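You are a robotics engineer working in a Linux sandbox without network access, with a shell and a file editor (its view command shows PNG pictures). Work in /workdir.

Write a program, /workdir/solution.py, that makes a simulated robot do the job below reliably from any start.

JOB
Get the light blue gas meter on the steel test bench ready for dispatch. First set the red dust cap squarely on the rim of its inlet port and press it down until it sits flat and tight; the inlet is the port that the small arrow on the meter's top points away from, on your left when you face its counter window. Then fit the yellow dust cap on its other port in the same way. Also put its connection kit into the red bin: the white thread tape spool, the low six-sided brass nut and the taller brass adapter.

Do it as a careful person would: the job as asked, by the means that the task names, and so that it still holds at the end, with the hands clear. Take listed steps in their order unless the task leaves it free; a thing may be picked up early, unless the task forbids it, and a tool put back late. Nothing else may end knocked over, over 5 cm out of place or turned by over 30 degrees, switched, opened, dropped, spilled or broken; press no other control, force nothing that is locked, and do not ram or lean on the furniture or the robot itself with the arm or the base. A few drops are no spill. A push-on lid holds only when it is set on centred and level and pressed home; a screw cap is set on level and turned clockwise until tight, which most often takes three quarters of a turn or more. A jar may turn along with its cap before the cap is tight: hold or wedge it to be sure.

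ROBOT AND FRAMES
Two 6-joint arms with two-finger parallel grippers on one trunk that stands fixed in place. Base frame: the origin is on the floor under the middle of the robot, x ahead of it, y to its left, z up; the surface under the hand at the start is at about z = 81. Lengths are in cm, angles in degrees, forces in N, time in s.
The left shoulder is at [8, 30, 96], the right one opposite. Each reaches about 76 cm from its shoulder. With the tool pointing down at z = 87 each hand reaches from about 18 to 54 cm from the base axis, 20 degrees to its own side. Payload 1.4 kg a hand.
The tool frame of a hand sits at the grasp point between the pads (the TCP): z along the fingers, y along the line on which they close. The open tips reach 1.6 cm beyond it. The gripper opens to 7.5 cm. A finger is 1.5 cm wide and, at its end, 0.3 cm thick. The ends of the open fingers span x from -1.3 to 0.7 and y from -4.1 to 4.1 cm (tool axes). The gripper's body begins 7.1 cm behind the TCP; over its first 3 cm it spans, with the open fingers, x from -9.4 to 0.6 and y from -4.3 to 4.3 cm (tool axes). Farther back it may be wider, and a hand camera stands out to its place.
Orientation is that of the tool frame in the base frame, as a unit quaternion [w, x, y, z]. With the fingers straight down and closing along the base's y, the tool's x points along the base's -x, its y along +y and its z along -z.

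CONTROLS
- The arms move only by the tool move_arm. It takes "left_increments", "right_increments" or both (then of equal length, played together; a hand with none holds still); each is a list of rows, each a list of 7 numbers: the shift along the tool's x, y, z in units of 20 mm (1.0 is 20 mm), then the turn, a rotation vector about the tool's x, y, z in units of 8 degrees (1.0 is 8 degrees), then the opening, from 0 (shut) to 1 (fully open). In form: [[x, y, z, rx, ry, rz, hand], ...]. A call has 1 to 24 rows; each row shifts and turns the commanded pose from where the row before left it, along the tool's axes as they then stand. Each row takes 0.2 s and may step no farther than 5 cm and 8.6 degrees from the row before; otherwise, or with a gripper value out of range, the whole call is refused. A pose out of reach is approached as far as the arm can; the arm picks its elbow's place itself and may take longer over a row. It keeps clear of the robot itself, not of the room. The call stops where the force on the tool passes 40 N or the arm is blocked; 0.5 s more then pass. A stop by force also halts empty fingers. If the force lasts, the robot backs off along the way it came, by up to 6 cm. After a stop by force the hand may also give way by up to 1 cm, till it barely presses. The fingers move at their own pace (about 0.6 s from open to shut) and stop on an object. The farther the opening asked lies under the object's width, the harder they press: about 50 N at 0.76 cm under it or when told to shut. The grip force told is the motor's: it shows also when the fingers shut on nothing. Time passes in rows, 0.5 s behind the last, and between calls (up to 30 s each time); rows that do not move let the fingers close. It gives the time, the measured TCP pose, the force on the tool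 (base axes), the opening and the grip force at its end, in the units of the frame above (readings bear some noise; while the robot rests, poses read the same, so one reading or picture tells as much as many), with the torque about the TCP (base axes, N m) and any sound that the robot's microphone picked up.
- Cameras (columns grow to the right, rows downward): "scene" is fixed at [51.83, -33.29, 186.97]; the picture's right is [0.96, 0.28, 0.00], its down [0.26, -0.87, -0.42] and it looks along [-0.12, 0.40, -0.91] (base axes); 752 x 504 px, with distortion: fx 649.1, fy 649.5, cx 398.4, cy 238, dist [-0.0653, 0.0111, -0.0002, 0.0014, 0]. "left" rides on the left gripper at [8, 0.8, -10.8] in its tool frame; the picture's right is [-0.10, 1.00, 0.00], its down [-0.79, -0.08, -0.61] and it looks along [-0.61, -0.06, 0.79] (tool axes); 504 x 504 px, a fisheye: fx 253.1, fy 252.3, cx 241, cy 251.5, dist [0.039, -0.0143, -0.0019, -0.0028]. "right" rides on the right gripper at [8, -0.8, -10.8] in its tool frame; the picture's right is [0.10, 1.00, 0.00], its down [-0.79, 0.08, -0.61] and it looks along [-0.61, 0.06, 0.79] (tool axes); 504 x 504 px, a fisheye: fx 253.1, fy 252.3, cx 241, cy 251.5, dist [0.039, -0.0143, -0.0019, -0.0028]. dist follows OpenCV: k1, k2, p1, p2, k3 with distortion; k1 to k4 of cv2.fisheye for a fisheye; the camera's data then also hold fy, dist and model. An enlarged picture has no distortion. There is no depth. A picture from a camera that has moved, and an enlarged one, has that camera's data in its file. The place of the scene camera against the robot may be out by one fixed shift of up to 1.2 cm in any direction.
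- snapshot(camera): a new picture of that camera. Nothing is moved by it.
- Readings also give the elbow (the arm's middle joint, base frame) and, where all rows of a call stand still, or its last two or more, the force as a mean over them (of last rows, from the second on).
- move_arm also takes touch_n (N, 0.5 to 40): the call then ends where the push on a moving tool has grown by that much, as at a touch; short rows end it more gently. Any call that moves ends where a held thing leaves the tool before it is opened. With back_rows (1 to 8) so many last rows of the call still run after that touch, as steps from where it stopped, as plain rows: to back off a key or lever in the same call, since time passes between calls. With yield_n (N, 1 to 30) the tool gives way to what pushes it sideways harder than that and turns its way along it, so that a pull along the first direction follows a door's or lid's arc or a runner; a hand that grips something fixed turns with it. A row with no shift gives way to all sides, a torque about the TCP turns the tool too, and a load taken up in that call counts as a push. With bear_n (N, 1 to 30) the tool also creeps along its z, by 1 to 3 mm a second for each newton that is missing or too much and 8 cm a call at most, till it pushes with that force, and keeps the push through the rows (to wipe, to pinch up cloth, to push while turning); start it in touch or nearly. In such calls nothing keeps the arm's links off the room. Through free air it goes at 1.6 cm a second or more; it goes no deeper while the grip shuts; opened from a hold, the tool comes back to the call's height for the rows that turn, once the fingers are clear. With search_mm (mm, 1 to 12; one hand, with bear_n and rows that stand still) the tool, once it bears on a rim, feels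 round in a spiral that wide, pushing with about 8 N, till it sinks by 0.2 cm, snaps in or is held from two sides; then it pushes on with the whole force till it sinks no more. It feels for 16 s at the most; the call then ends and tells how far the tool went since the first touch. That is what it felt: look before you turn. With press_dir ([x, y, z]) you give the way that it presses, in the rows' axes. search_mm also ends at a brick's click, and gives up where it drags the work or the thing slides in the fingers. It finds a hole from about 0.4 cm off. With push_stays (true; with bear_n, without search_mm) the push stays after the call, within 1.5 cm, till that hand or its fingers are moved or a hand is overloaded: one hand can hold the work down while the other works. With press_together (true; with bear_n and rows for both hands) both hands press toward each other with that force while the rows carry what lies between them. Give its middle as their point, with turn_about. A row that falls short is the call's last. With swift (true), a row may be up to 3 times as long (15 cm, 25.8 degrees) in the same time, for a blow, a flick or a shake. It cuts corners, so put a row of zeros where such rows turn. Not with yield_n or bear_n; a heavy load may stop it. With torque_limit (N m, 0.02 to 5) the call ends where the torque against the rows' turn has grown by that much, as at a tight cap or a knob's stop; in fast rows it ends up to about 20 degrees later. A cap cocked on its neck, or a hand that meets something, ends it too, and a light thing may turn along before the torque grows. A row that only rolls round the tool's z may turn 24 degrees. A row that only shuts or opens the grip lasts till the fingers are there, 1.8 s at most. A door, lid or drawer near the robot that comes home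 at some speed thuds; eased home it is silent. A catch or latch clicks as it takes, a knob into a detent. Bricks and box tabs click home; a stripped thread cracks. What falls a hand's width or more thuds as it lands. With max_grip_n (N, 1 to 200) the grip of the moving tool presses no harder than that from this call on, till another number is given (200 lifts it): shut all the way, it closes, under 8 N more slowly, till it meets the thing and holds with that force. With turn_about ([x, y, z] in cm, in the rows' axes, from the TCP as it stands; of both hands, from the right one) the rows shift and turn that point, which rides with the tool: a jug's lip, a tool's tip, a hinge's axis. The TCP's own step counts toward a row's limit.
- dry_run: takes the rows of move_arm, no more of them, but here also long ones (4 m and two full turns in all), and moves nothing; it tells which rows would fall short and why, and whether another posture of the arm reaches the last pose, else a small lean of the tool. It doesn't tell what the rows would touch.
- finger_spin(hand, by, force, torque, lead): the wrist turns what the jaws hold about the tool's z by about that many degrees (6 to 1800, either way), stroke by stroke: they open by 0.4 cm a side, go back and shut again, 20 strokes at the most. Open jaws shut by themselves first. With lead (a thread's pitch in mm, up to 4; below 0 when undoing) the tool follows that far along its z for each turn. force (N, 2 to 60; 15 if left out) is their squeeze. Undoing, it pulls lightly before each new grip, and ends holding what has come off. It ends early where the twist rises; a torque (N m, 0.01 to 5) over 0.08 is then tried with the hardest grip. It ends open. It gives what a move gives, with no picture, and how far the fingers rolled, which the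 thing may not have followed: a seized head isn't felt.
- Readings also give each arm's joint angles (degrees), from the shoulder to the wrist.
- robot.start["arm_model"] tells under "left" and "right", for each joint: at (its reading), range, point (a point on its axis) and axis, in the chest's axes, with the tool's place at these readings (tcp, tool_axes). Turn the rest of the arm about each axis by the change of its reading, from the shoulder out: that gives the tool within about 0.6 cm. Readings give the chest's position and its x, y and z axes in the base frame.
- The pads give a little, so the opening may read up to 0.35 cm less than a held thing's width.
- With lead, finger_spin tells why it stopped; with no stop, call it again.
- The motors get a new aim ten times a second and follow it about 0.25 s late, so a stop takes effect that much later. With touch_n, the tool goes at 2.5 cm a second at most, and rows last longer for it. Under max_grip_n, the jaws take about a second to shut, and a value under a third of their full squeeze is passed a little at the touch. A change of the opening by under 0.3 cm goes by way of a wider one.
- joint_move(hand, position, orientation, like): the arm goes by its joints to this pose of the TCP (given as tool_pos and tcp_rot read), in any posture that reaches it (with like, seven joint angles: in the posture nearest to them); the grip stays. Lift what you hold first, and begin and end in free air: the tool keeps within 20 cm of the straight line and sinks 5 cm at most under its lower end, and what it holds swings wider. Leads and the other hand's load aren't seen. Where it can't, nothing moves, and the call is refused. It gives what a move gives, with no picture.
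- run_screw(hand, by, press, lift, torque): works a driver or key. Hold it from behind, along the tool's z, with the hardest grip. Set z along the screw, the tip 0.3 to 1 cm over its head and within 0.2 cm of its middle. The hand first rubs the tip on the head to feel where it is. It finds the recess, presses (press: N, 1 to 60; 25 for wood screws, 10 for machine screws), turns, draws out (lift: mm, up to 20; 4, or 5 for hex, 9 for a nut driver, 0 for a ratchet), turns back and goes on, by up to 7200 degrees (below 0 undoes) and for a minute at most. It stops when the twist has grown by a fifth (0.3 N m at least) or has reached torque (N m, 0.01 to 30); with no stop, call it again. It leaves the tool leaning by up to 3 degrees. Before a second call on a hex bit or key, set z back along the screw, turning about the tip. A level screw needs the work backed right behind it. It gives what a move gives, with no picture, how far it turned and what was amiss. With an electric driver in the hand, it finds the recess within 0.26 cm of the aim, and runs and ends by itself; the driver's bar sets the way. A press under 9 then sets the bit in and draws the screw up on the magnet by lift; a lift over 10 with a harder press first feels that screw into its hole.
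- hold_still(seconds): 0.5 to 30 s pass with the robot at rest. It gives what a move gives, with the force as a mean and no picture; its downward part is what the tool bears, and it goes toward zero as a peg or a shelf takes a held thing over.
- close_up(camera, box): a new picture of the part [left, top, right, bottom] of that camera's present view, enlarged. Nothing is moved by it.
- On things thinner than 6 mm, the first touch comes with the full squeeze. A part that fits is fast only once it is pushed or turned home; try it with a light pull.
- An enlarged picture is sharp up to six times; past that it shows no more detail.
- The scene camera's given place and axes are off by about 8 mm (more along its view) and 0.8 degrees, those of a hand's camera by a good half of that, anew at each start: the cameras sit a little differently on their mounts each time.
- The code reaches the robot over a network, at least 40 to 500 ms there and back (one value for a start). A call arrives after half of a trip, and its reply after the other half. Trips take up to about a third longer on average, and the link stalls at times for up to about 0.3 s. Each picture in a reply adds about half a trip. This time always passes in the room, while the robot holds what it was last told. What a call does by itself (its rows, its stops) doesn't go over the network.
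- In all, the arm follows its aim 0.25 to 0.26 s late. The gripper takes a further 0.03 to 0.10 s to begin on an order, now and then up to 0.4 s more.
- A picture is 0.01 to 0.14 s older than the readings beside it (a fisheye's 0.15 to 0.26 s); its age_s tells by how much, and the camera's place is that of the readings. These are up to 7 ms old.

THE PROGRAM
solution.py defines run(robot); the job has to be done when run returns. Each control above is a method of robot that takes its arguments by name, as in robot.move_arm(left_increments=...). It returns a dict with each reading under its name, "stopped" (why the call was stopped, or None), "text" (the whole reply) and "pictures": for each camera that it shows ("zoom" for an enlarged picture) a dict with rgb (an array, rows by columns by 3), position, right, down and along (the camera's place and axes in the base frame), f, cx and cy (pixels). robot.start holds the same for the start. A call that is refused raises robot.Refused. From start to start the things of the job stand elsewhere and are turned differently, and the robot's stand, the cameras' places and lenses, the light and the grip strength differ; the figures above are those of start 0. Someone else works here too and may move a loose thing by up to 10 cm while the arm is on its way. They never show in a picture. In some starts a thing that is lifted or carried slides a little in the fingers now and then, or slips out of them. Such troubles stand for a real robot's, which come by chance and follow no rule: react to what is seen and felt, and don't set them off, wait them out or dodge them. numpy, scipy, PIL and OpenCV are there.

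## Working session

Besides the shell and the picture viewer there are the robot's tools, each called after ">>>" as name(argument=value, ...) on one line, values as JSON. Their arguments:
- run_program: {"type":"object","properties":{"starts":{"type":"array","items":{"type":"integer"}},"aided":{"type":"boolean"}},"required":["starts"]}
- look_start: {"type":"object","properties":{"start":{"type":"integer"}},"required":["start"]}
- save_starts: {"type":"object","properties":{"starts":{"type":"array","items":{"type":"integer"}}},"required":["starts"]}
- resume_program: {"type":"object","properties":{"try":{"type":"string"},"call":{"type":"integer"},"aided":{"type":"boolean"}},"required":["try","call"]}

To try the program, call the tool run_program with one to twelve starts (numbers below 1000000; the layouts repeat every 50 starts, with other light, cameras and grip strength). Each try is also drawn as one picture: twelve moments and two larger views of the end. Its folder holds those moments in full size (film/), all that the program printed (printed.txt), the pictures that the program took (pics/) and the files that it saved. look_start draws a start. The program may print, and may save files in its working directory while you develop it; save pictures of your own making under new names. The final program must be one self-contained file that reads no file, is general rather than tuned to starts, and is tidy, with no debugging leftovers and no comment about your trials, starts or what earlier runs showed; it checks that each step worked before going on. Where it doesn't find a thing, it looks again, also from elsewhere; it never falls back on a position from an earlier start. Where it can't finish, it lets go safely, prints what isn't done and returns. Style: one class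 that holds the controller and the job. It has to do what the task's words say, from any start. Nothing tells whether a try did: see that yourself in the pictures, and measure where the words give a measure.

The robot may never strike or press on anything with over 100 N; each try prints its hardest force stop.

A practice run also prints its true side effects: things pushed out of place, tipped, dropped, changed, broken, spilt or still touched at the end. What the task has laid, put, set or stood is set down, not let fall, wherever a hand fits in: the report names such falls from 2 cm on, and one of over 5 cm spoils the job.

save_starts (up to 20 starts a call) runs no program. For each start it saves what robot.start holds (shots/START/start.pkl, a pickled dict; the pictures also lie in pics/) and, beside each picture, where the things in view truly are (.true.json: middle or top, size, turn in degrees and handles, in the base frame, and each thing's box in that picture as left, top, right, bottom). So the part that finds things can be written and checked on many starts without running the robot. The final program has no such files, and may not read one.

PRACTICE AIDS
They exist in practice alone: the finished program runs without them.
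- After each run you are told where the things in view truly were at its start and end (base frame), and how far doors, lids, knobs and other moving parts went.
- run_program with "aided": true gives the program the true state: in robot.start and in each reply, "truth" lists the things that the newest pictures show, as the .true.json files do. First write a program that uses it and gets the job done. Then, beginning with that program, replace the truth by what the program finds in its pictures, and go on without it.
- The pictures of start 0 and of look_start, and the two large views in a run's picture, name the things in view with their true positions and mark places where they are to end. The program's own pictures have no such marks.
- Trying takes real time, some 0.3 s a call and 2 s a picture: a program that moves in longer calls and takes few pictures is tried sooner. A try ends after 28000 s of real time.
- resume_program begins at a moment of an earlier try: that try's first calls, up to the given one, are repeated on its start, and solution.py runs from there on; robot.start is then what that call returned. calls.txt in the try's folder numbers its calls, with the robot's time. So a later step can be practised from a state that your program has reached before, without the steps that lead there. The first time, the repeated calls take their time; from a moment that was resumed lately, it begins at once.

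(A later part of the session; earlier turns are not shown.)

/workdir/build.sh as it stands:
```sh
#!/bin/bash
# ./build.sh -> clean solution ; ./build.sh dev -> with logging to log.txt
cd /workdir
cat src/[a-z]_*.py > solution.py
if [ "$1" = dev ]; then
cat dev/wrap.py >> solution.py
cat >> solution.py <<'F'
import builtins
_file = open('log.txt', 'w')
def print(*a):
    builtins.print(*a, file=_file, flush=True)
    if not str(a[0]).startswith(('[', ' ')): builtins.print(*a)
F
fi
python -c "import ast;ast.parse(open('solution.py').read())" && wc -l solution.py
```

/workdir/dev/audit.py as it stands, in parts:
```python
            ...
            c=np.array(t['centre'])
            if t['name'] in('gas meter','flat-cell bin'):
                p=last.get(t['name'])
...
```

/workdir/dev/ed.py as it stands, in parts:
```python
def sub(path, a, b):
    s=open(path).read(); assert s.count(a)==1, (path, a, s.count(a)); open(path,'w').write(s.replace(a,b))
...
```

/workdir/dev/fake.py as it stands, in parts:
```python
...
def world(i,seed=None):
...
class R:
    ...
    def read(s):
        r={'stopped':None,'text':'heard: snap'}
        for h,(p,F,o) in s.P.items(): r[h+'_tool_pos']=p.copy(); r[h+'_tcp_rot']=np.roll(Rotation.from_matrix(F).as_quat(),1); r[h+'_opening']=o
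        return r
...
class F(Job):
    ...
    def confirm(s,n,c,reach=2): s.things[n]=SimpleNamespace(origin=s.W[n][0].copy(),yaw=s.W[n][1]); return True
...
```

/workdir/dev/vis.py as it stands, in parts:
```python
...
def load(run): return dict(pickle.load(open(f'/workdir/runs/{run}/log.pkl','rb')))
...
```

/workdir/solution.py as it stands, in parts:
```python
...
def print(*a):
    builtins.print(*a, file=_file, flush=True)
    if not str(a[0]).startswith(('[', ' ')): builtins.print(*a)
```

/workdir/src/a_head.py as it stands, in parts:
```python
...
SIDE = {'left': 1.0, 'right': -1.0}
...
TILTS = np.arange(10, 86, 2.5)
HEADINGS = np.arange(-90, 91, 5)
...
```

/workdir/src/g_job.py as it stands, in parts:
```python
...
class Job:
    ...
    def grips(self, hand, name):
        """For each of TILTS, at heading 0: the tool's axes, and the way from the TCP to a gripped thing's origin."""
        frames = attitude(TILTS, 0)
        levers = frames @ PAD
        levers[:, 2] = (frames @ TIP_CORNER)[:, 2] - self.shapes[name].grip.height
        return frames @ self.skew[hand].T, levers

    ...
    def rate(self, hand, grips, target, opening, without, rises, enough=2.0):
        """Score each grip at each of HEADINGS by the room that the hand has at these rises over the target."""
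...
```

```bash
cd /workdir; python - <<'E'
exec(open('/workdir/dev/ed.py').read())
sub('/workdir/dev/audit.py',"if t['name'] in('gas meter','flat-cell bin'):","if t['name'] in('gas meter','flat-cell bin') and c[2]<100:")
E
python dev/audit.py 029 2>/dev/null | cut -c1-330; cat dev/ed.py; cat dev/fake.py | head -80
```

```text
102 caps {'in': (np.float64(108.5), 0, 101), 'out': (np.float64(108.5), 0, 145)} snaps 2 seat looks [4, 2] press [1, 1] (['r', 'r'], ['83', '62']) surveys 1 [] 
104 caps {'in': (np.float64(108.6), 0, 63), 'out': (np.float64(108.5), 0, 107)} snaps 2 seat looks [2, 2] press [1, 1] (['r', 'r'], ['55', '63']) surveys 1 ['l bin [-1.1  9.2  0. ] calls 129-131'] 
105 caps {'in': (np.float64(108.6), 0, 75), 'out': (np.float64(108.5), 0, 127)} snaps 2 seat looks [2, 1] press [1, 1] (['r', 'r'], ['58', '55']) surveys 1 [] 
106 caps {'in': (np.float64(108.6), 0, 97), 'out': (np.float64(108.5), 0, 145)} snaps 2 seat looks [3, 1] press [1, 1] (['r', 'r'], ['67', '52']) surveys 1 [] 
109 caps {'in': (np.float64(108.6), 0, 73), 'out': (np.float64(108.6), 0, 120)} snaps 2 seat looks [3, 1] press [1, 1] (['l', 'r'], ['63', '51']) surveys 1 [] 
111 caps {'in': (np.float64(108.6), 0, 76), 'out': (np.float64(108.5), 0, 126)} snaps 2 seat looks [3, 2] press [1, 1] (['r', 'r'], ['57', '62']) surveys 1 [] 
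112 caps {'in': (np.float64(108.5), 0, 66), 'out': (np.float64(108.6), 0, 114)} snaps 2 seat looks [2, 2] press [1, 1] (['r', 'r'], ['55', '42']) surveys 1 [] 
113 caps {'in': (np.float64(108.5), 0, 89), 'out': (np.float64(108.6), 0, 140)} snaps 2 seat looks [3, 2] press [1, 1] (['r', 'r'], ['70', '54']) surveys 1 [] 
114 caps {'in': (np.float64(108.6), 0, 81), 'out': (np.float64(108.5), 0, 132)} snaps 2 seat looks [2, 3] press [1, 1] (['r', 'r'], ['38', '65']) surveys 1 ['l bin [-2.2  2.1  0. ] calls 154-156'] 
115 caps {'in': (np.float64(108.5), 0, 87), 'out': (np.float64(108.5), 0, 142)} snaps 2 seat looks [3, 2] press [1, 1] (['r', 'r'], ['70', '45']) surveys 1 [] 
117 caps {'in': (np.float64(108.6), 0, 67), 'out': (np.float64(108.5), 0, 117)} snaps 2 seat looks [1, 3] press [1, 1] (['r', 'r'], ['45', '71']) surveys 1 [] 
119 caps {'in': (np.float64(108.6), 0, 80), 'out': (np.float64(108.6), 0, 126)} snaps 2 seat looks [1, 3] press [1, 1] (['r', 'r'], ['48', '82']) surveys 1 [] 
def sub(path, a, b):
    s=open(path).read(); assert s.count(a)==1, (path, a, s.count(a)); open(path,'w').write(s.replace(a,b))
def cut(path, a, b, new):
    s=open(path).read(); i=s.index(a); j=s.index(b,i); open(path,'w').write(s[:i]+new+s[j:])
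G='/workdir/src/g_job.py'; H='/workdir/src/a_head.py'; W='/workdir/dev/wrap.py'
"""Offline planning test: perfect arm, perfect sight."""
import sys,glob,time,os,json,traceback
exec(''.join(open(f).read() for f in sorted(glob.glob('/workdir/src/[a-z]_*.py'))))
np.set_printoptions(suppress=True,linewidth=200,precision=1)
os.chdir('/workdir/dev'); sys.path.insert(0,'.')
from reach import layout
def world(i,seed=None):
    T=layout(i); W={}; caps=sorted([t for k,t in T.items() if 'dust' in k],key=lambda t:-t['centre'][0])
    red=np.array([*caps[0]['centre'][:2],81.]); W['red cap']=[red,0]; W['yellow cap']=[red-[2,6,0],0]
    for k,n in (('bin','flat-cell bin'),('tape','thread tape'),('nut','union nut'),('adapter','brass adapter')): W[k]=[np.array([*T[n]['centre'][:2],81.]),T[n]['yaw']]
    m=T['gas meter']; W['meter']=[np.array([*m['centre'][:2],81.])+turn(2,m['yaw'])@[0,1.6,24.57],m['yaw']]
    edge=red[0]-8
    if seed is not None:
        g=np.random.default_rng(seed*100+i); c=W['meter'][0]-turn(2,m['yaw'])@[0,1.6,0]; y=g.uniform(-180,180); W['meter']=[c+turn(2,y)@[0,1.6,0],y]
        R={'meter':11,'bin':9}
        def ok(): return all(length((W[a][0]-W[b][0])[:2])>R.get(a,2.9)+R.get(b,2.9) for a in W for b in W if a<b and k in (a,b)) and edge+R.get(k,3)*.7<W[k][0][0]<edge+24
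        k=g.choice(list(W)); o=W[k][0]
        for _ in range(50):
            a=g.uniform(0,6.3); W[k][0]=o+g.uniform(4,10)*np.array([np.cos(a),np.sin(a),0])
            if ok(): break
        else: W[k][0]=o
        print('  moved',k,W[k][0]-o,'meter yaw %.0f'%y)
    return W,edge
class R:
    class Refused(Exception): pass
    def __init__(s):
        s.P={h:[np.array([39.5,30*SIDE[h],89.]),attitude(0,0),7.5] for h in SIDE}; s.start=s.read(); s.start['pictures']={}; s.t=0
    def read(s):
        r={'stopped':None,'text':'heard: snap'}
        for h,(p,F,o) in s.P.items(): r[h+'_tool_pos']=p.copy(); r[h+'_tcp_rot']=np.roll(Rotation.from_matrix(F).as_quat(),1); r[h+'_opening']=o
        return r
    def move_arm(s,**k):
        (h,rows),=k.items(); h=h.split('_')[0]; P=s.P[h]
        for r in np.array(rows):
            assert length(r[:3])*2<5 and length(r[3:6])*8<8.6, r
            P[0]=P[0]+P[1]@r[:3]*2; P[1]=P[1]@to_matrix(r[3:6]*8); P[2]=r[6]*7.5 or s.job.shapes[s.job.target].grip.width; s.t+=.2
        return s.read()
FRICTION=FRICTION*0
class F(Job):
    def __init__(s,W,edge):
        r=R(); r.job=s; Job.__init__(s,r); s.W=W; s.E=edge; s.out=[]
        for h in SIDE: s.lenses[h]=SimpleNamespace(eye=np.array([8,.8*SIDE[h],-10.8]))
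    def calibrate(s,h):
        for p,hd in ((CLEAR,0),(PARKED,45)): s.play(h,joint_path([s.aim[h],inverse(h,p*[1,SIDE[h],1],attitude(0,hd*SIDE[h]))],2.3))
    def snapshot(s,c): pass
    def confirm(s,n,c,reach=2): s.things[n]=SimpleNamespace(origin=s.W[n][0].copy(),yaw=s.W[n][1]); return True
    def scan(s,n,c,v): return s.confirm(n,c)
    def find_edge(s,h,n): s.edge=s.E
    def inspect_grip(s,h,needed=True): pass
    def measure_port(s,*a): pass
    def pick(s,h,n,w): s.target=n; Job.pick(s,h,n,w); s.out.append(f"| {n[:3]} {h[0]} pick {s.last}")
    def let_go(s,h,g):
        n=s.held[h].name; Job.let_go(s,h,g); o=s.things[n].origin.copy(); b=s.W['bin']; l=(o-b[0])@turn(2,b[1])
        s.out.append(f'put {s.last}'+(f' {l+[0,0,-.1]}' if n in KIT else ''))
        if n in KIT: o[2]=81.4+1.5*(n!='tape' and length((o-s.W['tape'][0])[:2])<2)
        elif o[2]<90: o[2]=81
        s.W[n]=[o,0]
    def best(s,h,r,what,inertia=0):
        p,Fr,w=Job.best(s,h,r,what,inertia); s.last=f"t{np.degrees(np.arccos(-Fr[2,2])):.0f}h{np.degrees(np.arctan2(-Fr[0,1],Fr[1,1])):.0f}={r.score.max():.1f}"; return p,Fr,w
if __name__=='__main__':
    seed=int(sys.argv[1]) or None
    for i in map(int,sys.argv[2:]):
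        t=time.time(); j=F(*world(i,seed)); j.run(); print(i,f'{time.time()-t:.0f}s',*j.out,flush=True)
```

```bash
cd /workdir; ./build.sh; python - <<'E'
import ast,collections,re
src=open('solution.py').read(); t=ast.parse(src)
defs=[]
for n in ast.walk(t):
    if isinstance(n,(ast.FunctionDef,ast.ClassDef)): defs.append(n.name)
for n in t.body:
    if isinstance(n,ast.Assign):
        defs+= [x.id for x in n.targets if isinstance(x,ast.Name)]
for d in defs:
    c=len(re.findall(r'\b'+d+r'\b',src))
    if c<2: print('unused',d)
# unused args / locals
for f in ast.walk(t):
    if isinstance(f,ast.FunctionDef):
        loads={n.id for n in ast.walk(f) if isinstance(n,ast.Name) and isinstance(n.ctx,ast.Load)}
        stores={n.id for n in ast.walk(f) if isinstance(n,ast.Name) and isinstance(n.ctx,ast.Store)}|{a.arg for a in f.args.args}
        u=stores-loads-{'_','self'}
        if u: print(f.name,u)
attrs=collections.Counter((n.attr,type(n.ctx).__name__) for n in ast.walk(t) if isinstance(n,ast.Attribute))
for (a,c) in attrs:
    if c=='Store' and (a,'Load') not in attrs: print('attr',a)
for n in ast.walk(t):
    if isinstance(n,ast.Call) and getattr(n.func,'id','')=='SimpleNamespace':
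        for k in n.keywords:
            if k.arg and (k.arg,'Load') not in attrs: print('field',k.arg)
E
```

```text
1485 solution.py
unused __init__
swung {'view'}
```

```bash
cd /workdir; awk '/^\[12[5-9] |^\[13[0-9] /' runs/029_start104/log.txt | cut -c1-170; echo ------; awk '/^\[15[0-9] /' runs/029_start114/log.txt | cut -c1-170
```

```text
[126 220] travel l at [ 52.9  -7.6 118.6] tilt 70 hd -38 op 7.5
[127 220]   fit#35 meter hand [ 61.4 -13.1 104.7] y-64 ln [ 0. -0.] sup 0.73 t0.93 err [ 0.4 -0.2 -0.8] ty-62 tt0
[127 220]      skew [-0.2 -0.1  0.5] -> [ 61.45 -13.05 104.76]
[127 220]      arrow 0.13
[127 220] == stow tape
[127 220] == locate bin left
[128 225] travel l at [59.9 15.8 98.6] tilt 35 hd -14 op 7.5
[129 225]   fit#36 bin hand [65.8 15.  80.8] y175 ln [ 1. -1.] sup 0.68 t0.85 err [-0.8  0.4 -0.2] ty174 tt0
[129 225]      lip 0.50
[129 225] == locate tape
[130 229] travel l at [51.7 12.5 92.5] tilt 24 hd -20 op 7.5
[131 229]   fit#37 nut hand [53.  25.6 81.1] y53 ln [ 1. -1.] sup 0.56 t0.69 err [-0.9 -0.5  0.1] ty-67 tt0
[131 229]   fit#38 nut hand [53.8 26.2 80.1] y53 ln [ 1. -2.] sup 0.65 t0.98 err [-0.1  0.1 -0.9] ty-67 tt0
[131 229]   fit#39 yellow cap hand [54.2 26.6 78. ] y-0 ln [ 1. -1.] sup 0.48 t0.82 err [ -3.5  33.9 -29.8] ty-106 tt0
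[131 229]   fit#40 yellow cap hand [55.  27.1 78.7] y-5 ln [-2. -3.] sup 0.41 t0.90 err [ -2.7  34.4 -29.1] ty-106 tt0
[131 229]   fit#41 adapter hand [52.8 25.5 80.9] y53 ln [ 1. -2.] sup 0.34 t0.83 err [-13.3 -12.2  -0.1] ty116 tt0
[131 229]   fit#42 adapter hand [52.8 25.5 80.9] y53 ln [ 1. -3.] sup 0.34 t0.83 err [-13.3 -12.2  -0.1] ty116 tt0
[131 229]      skew [-2.3 -1.4  0.4] -> [54.02 26.52 80.49]
[132 229]   fit#43 tape hand [54.4 11.6 80.9] y0 ln [0. 0.] sup 0.76 t0.83 err [ 0.1  0.3 -0.1] ty-158 tt0
[132 229]      skew [-2.4 -1.3  0.4] -> [54.42 11.61 80.87]
[132 229] == pick left tape
[132 229]   best tape score 1.98 [53.86 11.7  82.74] [0. 0. 1.]
[133 240] travel l at [53.9 11.7 88.5] tilt 37 hd -10 op 7.5
[134 240]   fit#44 tape hand [54.5 11.6 80.7] y0 ln [-0. -0.] sup 0.80 t0.81 err [ 0.2  0.3 -0.3] ty-158 tt0
[134 240]      skew [-2.4 -1.5  0.5] -> [54.48 11.63 80.74]
[134 240]   best tape score 1.98 [53.92 11.73 82.61] [0. 0. 1.]
[135 242]   creep 1 l at [53.8 11.8 85.7] tilt 38 hd -10 op 7.5 miss [-0.08  0.1   0.12] lead [ 0.1  1.1  0.  -0.3  0.2  0.4]
[136 244]   creep 1 l at [53.9 11.6 82.7] tilt 38 hd -10 op 7.5 miss [-0.02 -0.11  0.05] lead [-0.   1.3 -0.3  0.1 -0.2  0.4]
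[137 246] fingers l at [54.  11.6 82.6] tilt 38 hd -10 op 5.15
[138 248]   creep 1 l at [53.9 11.6 88. ] tilt 37 hd -10 op 5.15 miss [-0.02  0.01 -0.58] lead [ 0.  -0.7 -0.5  0.4 -0.2  0.1]
[138 248] == locate bin left
[139 252] travel l at [57.  15.7 98.5] tilt 33 hd -14 op 5.15
------
[150 267]   fit#50 meter hand [ 51.2  -8.5 108.4] y50 ln [4. 1.] sup 0.81 t0.85 err [ 0.1 -1.6  2.8] ty47 tt0
[150 267]      skew [-1.2  2.2  1.7] -> [ 51.15  -7.98 108.01]
[150 267]      arrow 0.54
[150 267] == stow tape
[150 267] == locate bin left
[151 273] travel l at [ 51.2  16.5 103.2] tilt 27 hd -16 op 7.51
[152 273]   fit#51 bin hand [57.7 16.7 83.2] y-168 ln [-0.  1.] sup 0.56 t0.69 err [0.3 0.2 2.2] ty-170 tt0
[152 273]   fit#52 bin hand [58.2 16.5 82.9] y-168 ln [-1.  5.] sup 0.70 t0.85 err [ 0.8 -0.   1.9] ty-170 tt0
[152 273]      lip 0.50
[152 273] == locate tape
[153 280] travel l at [38.1 17.8 95.6] tilt 25 hd -19 op 7.51
[154 280]   fit#53 tape hand [45.5 16.1 82.3] y0 ln [1. 3.] sup 0.81 t0.94 err [ 0.6 -0.6  1.3] ty-126 tt0
[154 280]      skew [-0.8  4.5  1.9] -> [45.   16.19 82.01]
[154 280] == pick left tape
[154 280]   best tape score 1.97 [44.46 16.28 83.89] [0. 0. 1.]
[155 286] travel l at [44.6 16.2 90.4] tilt 35 hd -10 op 7.51
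[156 286]   fit#54 tape hand [44.8 15.8 82.3] y0 ln [1. 0.] sup 0.78 t0.87 err [-0.1 -0.9  1.3] ty-126 tt0
[156 286]      skew [-1.1  4.8  2.4] -> [44.77 15.88 82.27]
[156 286]   best tape score 1.99 [44.24 15.98 84.15] [0. 0. 1.]
[157 289]   creep 1 l at [44.2 16.  87.2] tilt 35 hd -10 op 7.51 miss [-0.03  0.03  0.06] lead [ 0.1  0.5  0.9 -1.2  0.3  0. ]
[158 290]   creep 1 l at [44.2 16.1 84.1] tilt 35 hd -10 op 7.51 miss [-0.01  0.09 -0.05] lead [-0.1  0.5  0.5 -0.8  0.  -0.2]
[159 292] fingers l at [44.2 16.  84. ] tilt 35 hd -10 op 4.89
```

```bash
cd /workdir; (timeout 560 python dev/fake.py 1 0 1 2 3 4 5 6 7 8 9 > /tmp/f1.txt 2>&1 &  timeout 560 python dev/fake.py 1 10 11 12 13 14 15 16 17 18 19 > /tmp/f2.txt 2>&1; wait); cat /tmp/f1.txt /tmp/f2.txt | cut -c1-330
```

```text
  moved red cap [-1.   4.1  0. ] meter yaw 121
The meter is capped and its kit is in the bin.
0 24s | red r pick t48h40=1.9 put t47h20=2.0 | yel r pick t45h-5=2.0 put t45h35=2.0 | tap l pick t32h-25=2.0 put t32h0=0.9 [ 1.5 -1.5 -0. ] | nut l pick t35h-15=1.9 put t35h-10=0.4 [ 1.5 -1.5  1.5] | ada l pick t25h5=2.0 put t25h10=0.6 [-1.5  3.   0.7]
  moved nut [ 1.7 -7.3  0. ] meter yaw 160
The meter is capped and its kit is in the bin.
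1 21s | red r pick t10h35=2.0 put t10h35=2.2 | red r pick t65h15=1.9 put t65h25=2.0 | yel r pick t50h-5=2.0 put t50h30=2.0 | tap l pick t32h-5=2.0 put t32h-0=0.9 [ 1.5 -1.5  0. ] | nut l pick t32h25=1.9 put t32h-5=0.4 [ 1.5 -1.5  1.5] | ada l pick t32h-15=0.9 put t33h-0=0.4 [-1.5  3.   1.4]
  moved tape [ 2.7 -5.1  0. ] meter yaw -122
The meter is capped and its kit is in the bin.
2 20s | red r pick t10h35=2.0 put t10h-15=2.2 | red l pick t72h-35=1.9 put t72h-20=1.9 | yel r pick t60h-5=2.0 put t60h25=2.0 | tap l pick t40h-40=0.5 put t36h0=0.7 [ 1.5 -1.5  0.2] | nut l pick t32h-5=2.0 put t32h-5=0.4 [ 1.5 -1.5  1.5] | ada l pick t32h20=2.0 put t32h-0=0.4 [-1.5  3.   1.4]
  moved red cap [-1.7  4.3  0. ] meter yaw -67
The meter is capped and its kit is in the bin.
3 22s | red r pick t55h45=1.9 put t55h35=2.0 | yel r pick t52h5=2.0 put t52h25=2.0 | tap l pick t32h10=2.0 put t32h0=0.9 [ 1.5 -1.5 -0. ] | nut l pick t32h-25=1.9 put t32h-5=0.4 [ 1.5 -1.5  1.5] | ada l pick t28h25=2.0 put t27h5=0.5 [-1.5  3.  -0. ]
  moved bin [1.  4.6 0. ] meter yaw 122
The meter is capped and its kit is in the bin.
4 16s | red r pick t52h45=0.9 put t52h10=1.5 | yel r pick t50h-10=2.0 put t50h25=2.0 | tap l pick t40h-20=2.0 put t40h-10=0.5 [-1.5 -1.5  1.4] | nut l pick t40h-5=1.9 put t40h-10=0.4 [-1.5 -1.5  1.5] | ada l pick t43h5=2.0 put t46h-40=0.2 [-2.3  3.8  0.1]
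  moved meter [-4.2  3.1  0. ] meter yaw 50
The meter is capped and its kit is in the bin.
5 21s | red r pick t40h60=1.9 put t40h25=2.0 | yel r pick t65h-5=2.0 put t65h-0=1.9 | tap l pick t32h-30=2.0 put t32h-10=0.9 [ 1.5 -1.5  0. ] | nut l pick t32h-10=1.9 put t32h-15=0.4 [ 1.5 -1.5  1.5] | ada l pick t35h-20=0.8 put t35h-10=0.3 [-1.5  3.   1.4]
  moved tape [-2.4  4.6  0. ] meter yaw 174
The meter is capped and its kit is in the bin.
6 21s | red r pick t10h35=2.0 put t10h35=2.2 | red r pick t70h15=1.9 put t70h35=1.8 | yel r pick t50h-5=2.0 put t50h30=2.0 | tap l pick t35h-0=2.0 put t35h5=1.0 [-1.5 -1.5 -0. ] | nut l pick t30h-0=2.0 put t30h-0=0.4 [-1.5 -1.5  1.5] | ada l pick t30h25=2.0 put t30h-5=0.5 [1.5 3.  1.4]
  moved meter [-4.5  0.2  0. ] meter yaw 53
The meter is capped and its kit is in the bin.
7 18s | red r pick t40h80=1.8 put t40h20=2.0 | yel r pick t57h-5=2.0 put t57h10=1.9 | tap l pick t38h-35=1.3 put t37h0=0.7 [ 1.5 -1.5  0. ] | nut l pick t38h15=1.9 put t37h-5=0.4 [ 1.5 -1.5  1.5] | ada l pick t38h10=2.0 put t37h20=0.2 [-0.   3.7  0. ]
  moved meter [4.5 4.1 0. ] meter yaw 128
The meter is capped and its kit is in the bin.
8 20s | red r pick t48h50=1.7 put t47h15=1.7 | yel r pick t45h-10=2.0 put t45h30=2.0 | tap l pick t35h-20=2.0 put t35h-15=0.2 [ 1.5 -1.5 -0. ] | nut l pick t38h-55=0.1 put t37h-15=0.2 [ 1.5 -1.5  1.5] | ada l pick t28h5=2.0 put t27h5=0.5 [-1.5  3.   0. ]
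  moved bin [ 0.1 -6.   0. ] meter yaw 16
The meter is capped and its kit is in the bin.
9 22s | red r pick t48h50=1.7 put t47h40=1.9 | yel r pick t10h-5=2.0 put t10h-5=2.2 | yel l pick t60h-50=2.0 put t60h-25=2.0 | tap l pick t35h-35=1.0 put t35h5=0.9 [-1.5 -1.5 -0. ] | nut l pick t32h-5=1.9 put t32h-5=0.4 [-1.5 -1.5  1.5] | ada l pick t32h25=2.0 put t32h-5=0.4 [1.5 3.  1.4]
  moved nut [0.6 9.2 0. ] meter yaw 155
The meter is capped and its kit is in the bin.
10 22s | red r pick t15h65=1.9 put t15h65=2.2 | red r pick t70h-5=1.9 put t70h15=1.4 | yel r pick t55h-5=2.0 put t55h20=2.0 | tap l pick t35h-10=1.3 put t35h5=0.9 [-1.5 -1.5 -0. ] | nut l pick t35h-25=1.9 put t35h-10=0.4 [-1.5 -1.5  1.5] | ada l pick t32h-0=2.0 put t32h0=0.3 [1.5 3.  0.7]
  moved adapter [ 0.6 -4.6  0. ] meter yaw -125
The meter is capped and its kit is in the bin.
11 19s | red r pick t25h55=1.9 put t25h55=2.1 | red r pick t63h30=1.4 put t62h10=1.2 | yel r pick t48h-10=2.0 put t47h10=2.0 | tap l pick t38h-10=2.0 put t37h-0=0.8 [ 1.5 -1.5  0. ] | nut l pick t38h25=1.8 put t37h-10=0.4 [ 1.5 -1.5  1.5] | ada l pick t38h5=2.0 put t37h-0=0.2 [-1.5  3.   1.4]
  moved adapter [ 1.3 -3.9  0. ] meter yaw -138
The meter is capped and its kit is in the bin.
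12 21s | red r pick t55h45=0.8 put t55h15=1.1 | yel r pick t38h-5=2.0 put t37h25=2.0 | tap l pick t32h-10=2.0 put t32h-0=0.9 [ 1.5 -1.5 -0. ] | nut l pick t35h-10=1.9 put t35h-10=0.4 [ 1.5 -1.5  1.5] | ada l pick t28h10=2.0 put t27h5=0.5 [-1.5  3.   0. ]
  moved adapter [4.7 6.1 0. ] meter yaw -155
The meter is capped and its kit is in the bin.
13 25s | red r pick t60h40=0.5 put t60h-15=0.5 | red l pick t65h-50=1.4 put t65h-30=1.6 | yel r pick t50h5=2.0 put t50h30=2.0 | tap l pick t35h-30=1.2 put t35h-5=0.9 [ 1.5 -1.5 -0. ] | nut l pick t32h25=1.9 put t32h-5=0.4 [ 1.5 -1.5  1.5] | ada l pick t28h30=2.0 put t27h5=0.5 [-1.5  3.  -0. ]
  moved meter [ 3.7 -2.9  0. ] meter yaw 82
The meter is capped and its kit is in the bin.
14 23s | red r pick t45h65=1.8 put t45h15=2.0 | yel r pick t55h-5=2.0 put t55h30=2.0 | tap l pick t32h-0=2.0 put t32h10=0.9 [-1.5 -1.5 -0. ] | nut l pick t30h-60=1.9 put t30h10=0.4 [-1.5 -1.5  1.5] | ada l pick t25h20=2.0 put t25h-0=0.6 [1.5 3.  0.7]
  moved yellow cap [4.7 0.  0. ] meter yaw 73
The meter is capped and its kit is in the bin.
15 24s | red r pick t45h-25=1.9 put t45h30=2.0 | yel r pick t63h-5=2.0 put t62h25=1.9 | tap l pick t35h-40=0.9 put t35h-5=0.9 [ 1.5 -1.5 -0. ] | nut l pick t32h-45=1.9 put t32h-5=0.4 [ 1.5 -1.5  1.5] | ada l pick t23h25=2.0 put t22h10=0.7 [-1.5  3.  -0. ]
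  moved tape [ 9.4 -2.4  0. ] meter yaw -118
tape: there is no room for the hand at the tape
tape: there is no room for the hand at the tape
tape: there is no room for the hand at the tape
tape: there is no room for the hand at the tape
tape: there is no room for the hand at the tape
Not done: the tape is not in the bin
16 29s | red r pick t48h60=1.5 put t47h25=1.4 | yel r pick t35h-5=2.0 put t35h15=2.0 | nut l pick t35h-20=1.9 put t35h-5=1.1 [ 1.5 -1.5 -0. ] | ada l pick t25h10=2.0 put t25h-0=0.9 [-1.5  2.2 -0. ]
  moved yellow cap [-2. -6.  0.] meter yaw 135
The meter is capped and its kit is in the bin.
17 21s | red r pick t55h5=2.0 put t55h20=2.0 | yel r pick t50h-10=2.0 put t50h35=2.0 | tap l pick t35h10=1.7 put t35h-5=0.9 [ 1.5 -1.5 -0. ] | nut l pick t35h-30=1.8 put t35h-10=0.4 [ 1.5 -1.5  1.5] | ada l pick t25h15=2.0 put t25h10=0.6 [-1.5  3.   0.7]
  moved nut [-0.9  5.2  0. ] meter yaw 155
The meter is capped and its kit is in the bin.
18 16s | red r pick t52h45=1.1 put t52h10=1.4 | yel r pick t40h-10=2.0 put t40h15=2.0 | tap l pick t40h-25=2.0 put t40h-10=0.2 [ 1.5 -1.5  0. ] | nut l pick t43h5=2.0 put t43h-5=0.3 [ 1.5 -1.5  1.5] | ada l pick t40h-10=2.0 put t40h10=0.1 [-0.   3.7  0. ]
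  moved nut [-3.8 -1.6  0. ] meter yaw 164
The meter is capped and its kit is in the bin.
19 19s | red r pick t60h40=0.5 put t60h25=1.1 | yel r pick t50h5=2.0 put t50h30=2.0 | tap l pick t32h15=2.0 put t32h-0=0.9 [ 1.5 -1.5  0. ] | nut l pick t43h-35=0.4 put t42h-0=0.3 [ 1.5 -1.5  1.5] | ada l pick t32h35=2.0 put t32h-0=0.4 [-1.5  3.   1.4]
```

```bash
cd /workdir; cat > /tmp/t.py <<'E'
import sys; sys.argv=['x']
exec(open('/workdir/dev/fake.py').read().split("if __name__")[0])
W,e=world(16,1)
for k,v in W.items(): print(k,v)
print(e)
j=F(W,e); j.edge=e
for n in W: j.confirm(n,'x')
for h in SIDE:
    for extra in (2.6,1.6,1.0):
        g=j.shapes['tape'].grip
        r=j.rate(h,j.grips(h,'tape'),W['tape'][0],min(g.width+extra,7.5),('tape',),(0,2.5,5,10))
        i=np.unravel_index(r.score.argmax(),r.score.shape); print(h,extra,r.score.max(),TILTS[i[0]],HEADINGS[i[1]])
E
python /tmp/t.py
```

```text
  moved tape [ 9.4 -2.4  0. ] meter yaw -118
red cap [array([ 48., -26.,  81.]), 0]
yellow cap [array([ 46., -32.,  81.]), 0]
bin [array([59. , 16.4, 81. ]), 0.0]
tape [array([56. ,  3.9, 81. ]), -3.0]
nut [array([46.1, 21.9, 81. ]), -141.0]
adapter [array([58.8, 39.9, 81. ]), -163.0]
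meter [array([ 50.8, -11.3, 105.6]), -117.94688428631028]
40.0
left 2.6 -99.0 10.0 -90
left 1.6 -99.0 10.0 -90
left 1.0 -99.0 10.0 -90
right 2.6 -99.0 10.0 -90
right 1.6 -99.0 10.0 -90
right 1.0 -99.0 10.0 -90
```

```bash
cd /workdir; cat > dev/moves.py <<'E'
import sys,glob,pickle,re,numpy as np
np.set_printoptions(suppress=True,precision=1,linewidth=200)
for d in sorted(glob.glob('/workdir/runs/0[12]*_start*')):
    if int(d.split('/')[-1][:3]) in (26,27,28): continue
    try: L=pickle.load(open(d+'/log.pkl','rb'))
    except Exception: continue
    last={}; out=[]
    for i,e in enumerate(L):
        if not isinstance(e,dict) or not e.get('truth'): continue
        T=[t for t in e['truth'] if 'foot_top_z' in t and abs(t['foot_top_z'][0]-81)<0.15 and t['name'] in('gas meter','flat-cell bin','thread tape','union nut','brass adapter')]
        for t in T:
            c=np.array(t['centre']); p=last.get(t['name'])
            if p is not None and np.linalg.norm(c-p[0])>1.5:
                out.append((t['name'],(c-p[0])[:2],c[:2],round(t['yaw']-p[1]),{k[-5:]:round(float(np.linalg.norm((v[0]-c)[:2])),1) for k,v in last.items() if k!=t['name']}))
            last[t['name']]=(c,t['yaw'])
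    for o in out: print(d.split('/')[-1],*o)
E
python dev/moves.py
```

```text
013_start0 union nut [  1.1 -54.9] [ 43.3 -24. ] 60 {'meter': 19.1, ' tape': 37.1, 'l bin': 43.0, 'apter': 58.7}
013_start0 thread tape [ 1.  -1.7] [46.1 11.4] -70 {'meter': 19.3, 'l bin': 13.7, 'n nut': 35.5, 'apter': 23.4}
013_start0 brass adapter [-8.2  2.8] [44.1 36.8] -12 {'meter': 44.5, ' tape': 25.5, 'l bin': 25.4, 'n nut': 60.8}
013_start0 brass adapter [ 7.  -4.4] [51.1 32.4] -90 {'meter': 39.4, ' tape': 21.6, 'l bin': 18.0, 'n nut': 56.9}
013_start1 flat-cell bin [1.8 0.1] [65.8 27.3] -2 {'meter': 31.2, ' tape': 19.0, 'n nut': 26.2, 'apter': 13.0}
013_start1 brass adapter [-9.9  1.8] [55.1 42.1] 316 {'meter': 45.1, ' tape': 18.7, 'l bin': 18.3, 'n nut': 8.2}
013_start1 brass adapter [-2.  -1.6] [53.1 40.5] -65 {'meter': 43.7, ' tape': 16.4, 'l bin': 18.3, 'n nut': 9.3}
013_start2 flat-cell bin [-0.6 -6.4] [63.4 16.9] 0 {'meter': 16.7, ' tape': 12.4, 'n nut': 23.5, 'apter': 31.3}
013_start2 union nut [-2.8 -3.4] [55.9 36.5] -32 {'meter': 36.7, ' tape': 20.7, 'l bin': 21.0, 'apter': 10.3}
013_start2 brass adapter [-0.4 -1.9] [51.  43.9] -77 {'meter': 45.0, ' tape': 27.4, 'l bin': 29.8, 'n nut': 8.9}
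013_start3 thread tape [3.1 1. ] [46.1 36.6] -105 {'meter': 39.4, 'l bin': 19.6, 'n nut': 14.5, 'apter': 12.1}
013_start3 union nut [2.2 2.1] [50.7 24.4] -79 {'meter': 26.8, ' tape': 13.0, 'l bin': 11.8, 'apter': 24.6}
013_start3 brass adapter [-1.8  0.1] [45.4 48.8] -81 {'meter': 51.6, ' tape': 12.2, 'l bin': 29.0, 'n nut': 25.0}
013_start3 brass adapter [2.1 5.2] [47.7 53.9] 0 {'meter': 56.4, ' tape': 17.4, 'l bin': 32.1, 'n nut': 29.7}
013_start4 thread tape [1.4 0.6] [55.7 11.9] 315 {'meter': 25.9, 'l bin': 11.2, 'n nut': 14.3, 'apter': 27.8}
013_start4 union nut [2.  1.9] [55.9 28. ] -98 {'meter': 41.9, ' tape': 16.3, 'l bin': 17.3, 'apter': 14.1}
013_start4 brass adapter [-5.1  1.8] [61.  39.5] -47 {'meter': 53.2, ' tape': 28.3, 'l bin': 25.6, 'n nut': 12.4}
013_start5 thread tape [2.8 2.2] [50.5 12.7] -27 {'meter': 25.1, 'l bin': 11.2, 'n nut': 20.8, 'apter': 21.6}
013_start5 union nut [2.4 2.9] [50.8 36.3] -92 {'meter': 48.0, ' tape': 23.6, 'l bin': 25.6, 'apter': 19.8}
017_start3 gas meter [ 4.2 -5. ] [55.9 -7.4] 0 {' tape': 44.9, 'l bin': 33.0, 'n nut': 30.6, 'apter': 56.8}
017_start6 brass adapter [5.4 0.2] [53.1 48.4] -4 {'meter': 53.0, ' tape': 24.9, 'l bin': 20.6, 'n nut': 10.5}
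017_start7 brass adapter [-1.1 -6.9] [63.  35.7] -1 {'meter': 46.4, ' tape': 28.9, 'l bin': 25.0, 'n nut': 7.5}
018_start10 brass adapter [1.5 0.2] [49.7 31.2] 7 {'meter': 43.8, ' tape': 25.7, 'l bin': 18.2, 'n nut': 13.9}
018_start3 gas meter [ 1.7 -5. ] [53.4 -7.4] 0 {' tape': 44.2, 'l bin': 33.5, 'n nut': 30.1, 'apter': 56.4}
018_start9 brass adapter [1.  1.2] [58.  57.6] 20 {'meter': 55.1, ' tape': 38.1, 'l bin': 28.5, 'n nut': 26.3}
022_start16 flat-cell bin [-0.7  3.6] [58.3 20. ] -3 {'meter': 31.9, ' tape': 18.0, 'n nut': 12.3, 'apter': 19.9}
022_start16 brass adapter [-9.5 -0.1] [49.3 39.8] 1 {'meter': 50.4, ' tape': 33.6, 'l bin': 21.7, 'n nut': 18.2}
022_start17 gas meter [ 1.6 -6.5] [ 57.1 -11.2] -1 {' tape': 28.5, 'l bin': 31.4, 'n nut': 40.9, 'apter': 53.1}
022_start18 union nut [  3.4 -18.3] [65.2  8.9] 14 {'meter': 27.7, ' tape': 13.6, 'l bin': 2.2, 'apter': 21.7}
022_start18 brass adapter [6.6 5.8] [57.3 30. ] -1 {'meter': 47.6, ' tape': 24.2, 'l bin': 23.9, 'n nut': 22.5}
025_start55 gas meter [5.2 2.3] [63.7 -8.8] 0 {' tape': 25.1, 'l bin': 22.3, 'n nut': 44.9, 'apter': 34.9}
025_start57 gas meter [ 3.7 -3.9] [ 62.2 -14.4] 0 {' tape': 26.3, 'l bin': 25.1, 'n nut': 42.6, 'apter': 57.0}
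025_start57 brass adapter [ 0.4 -6.8] [64.5 35.8] 90 {'meter': 50.2, ' tape': 29.7, 'l bin': 25.1, 'n nut': 7.9}
025_start60 brass adapter [7.6 1.5] [55.8 32.5] 2 {'meter': 43.4, ' tape': 27.2, 'l bin': 15.4, 'n nut': 15.1}
029_start102 brass adapter [-1.6 -6.2] [49.8 39.6] 2 {'meter': 41.2, ' tape': 24.1, 'l bin': 21.6, 'n nut': 8.9}
029_start102 brass adapter [-0.8 -3.2] [49.  36.4] 0 {'meter': 38.4, ' tape': 21.0, 'l bin': 19.9, 'n nut': 10.3}
029_start104 flat-cell bin [-1.1  9.2] [65.5 23.8] 2 {'meter': 38.0, ' tape': 16.8, 'n nut': 11.8, 'apter': 13.9}
029_start114 flat-cell bin [-2.2  2.1] [55.2 18.6] -1 {'meter': 26.8, ' tape': 10.5, 'n nut': 14.2, 'apter': 26.7}
```

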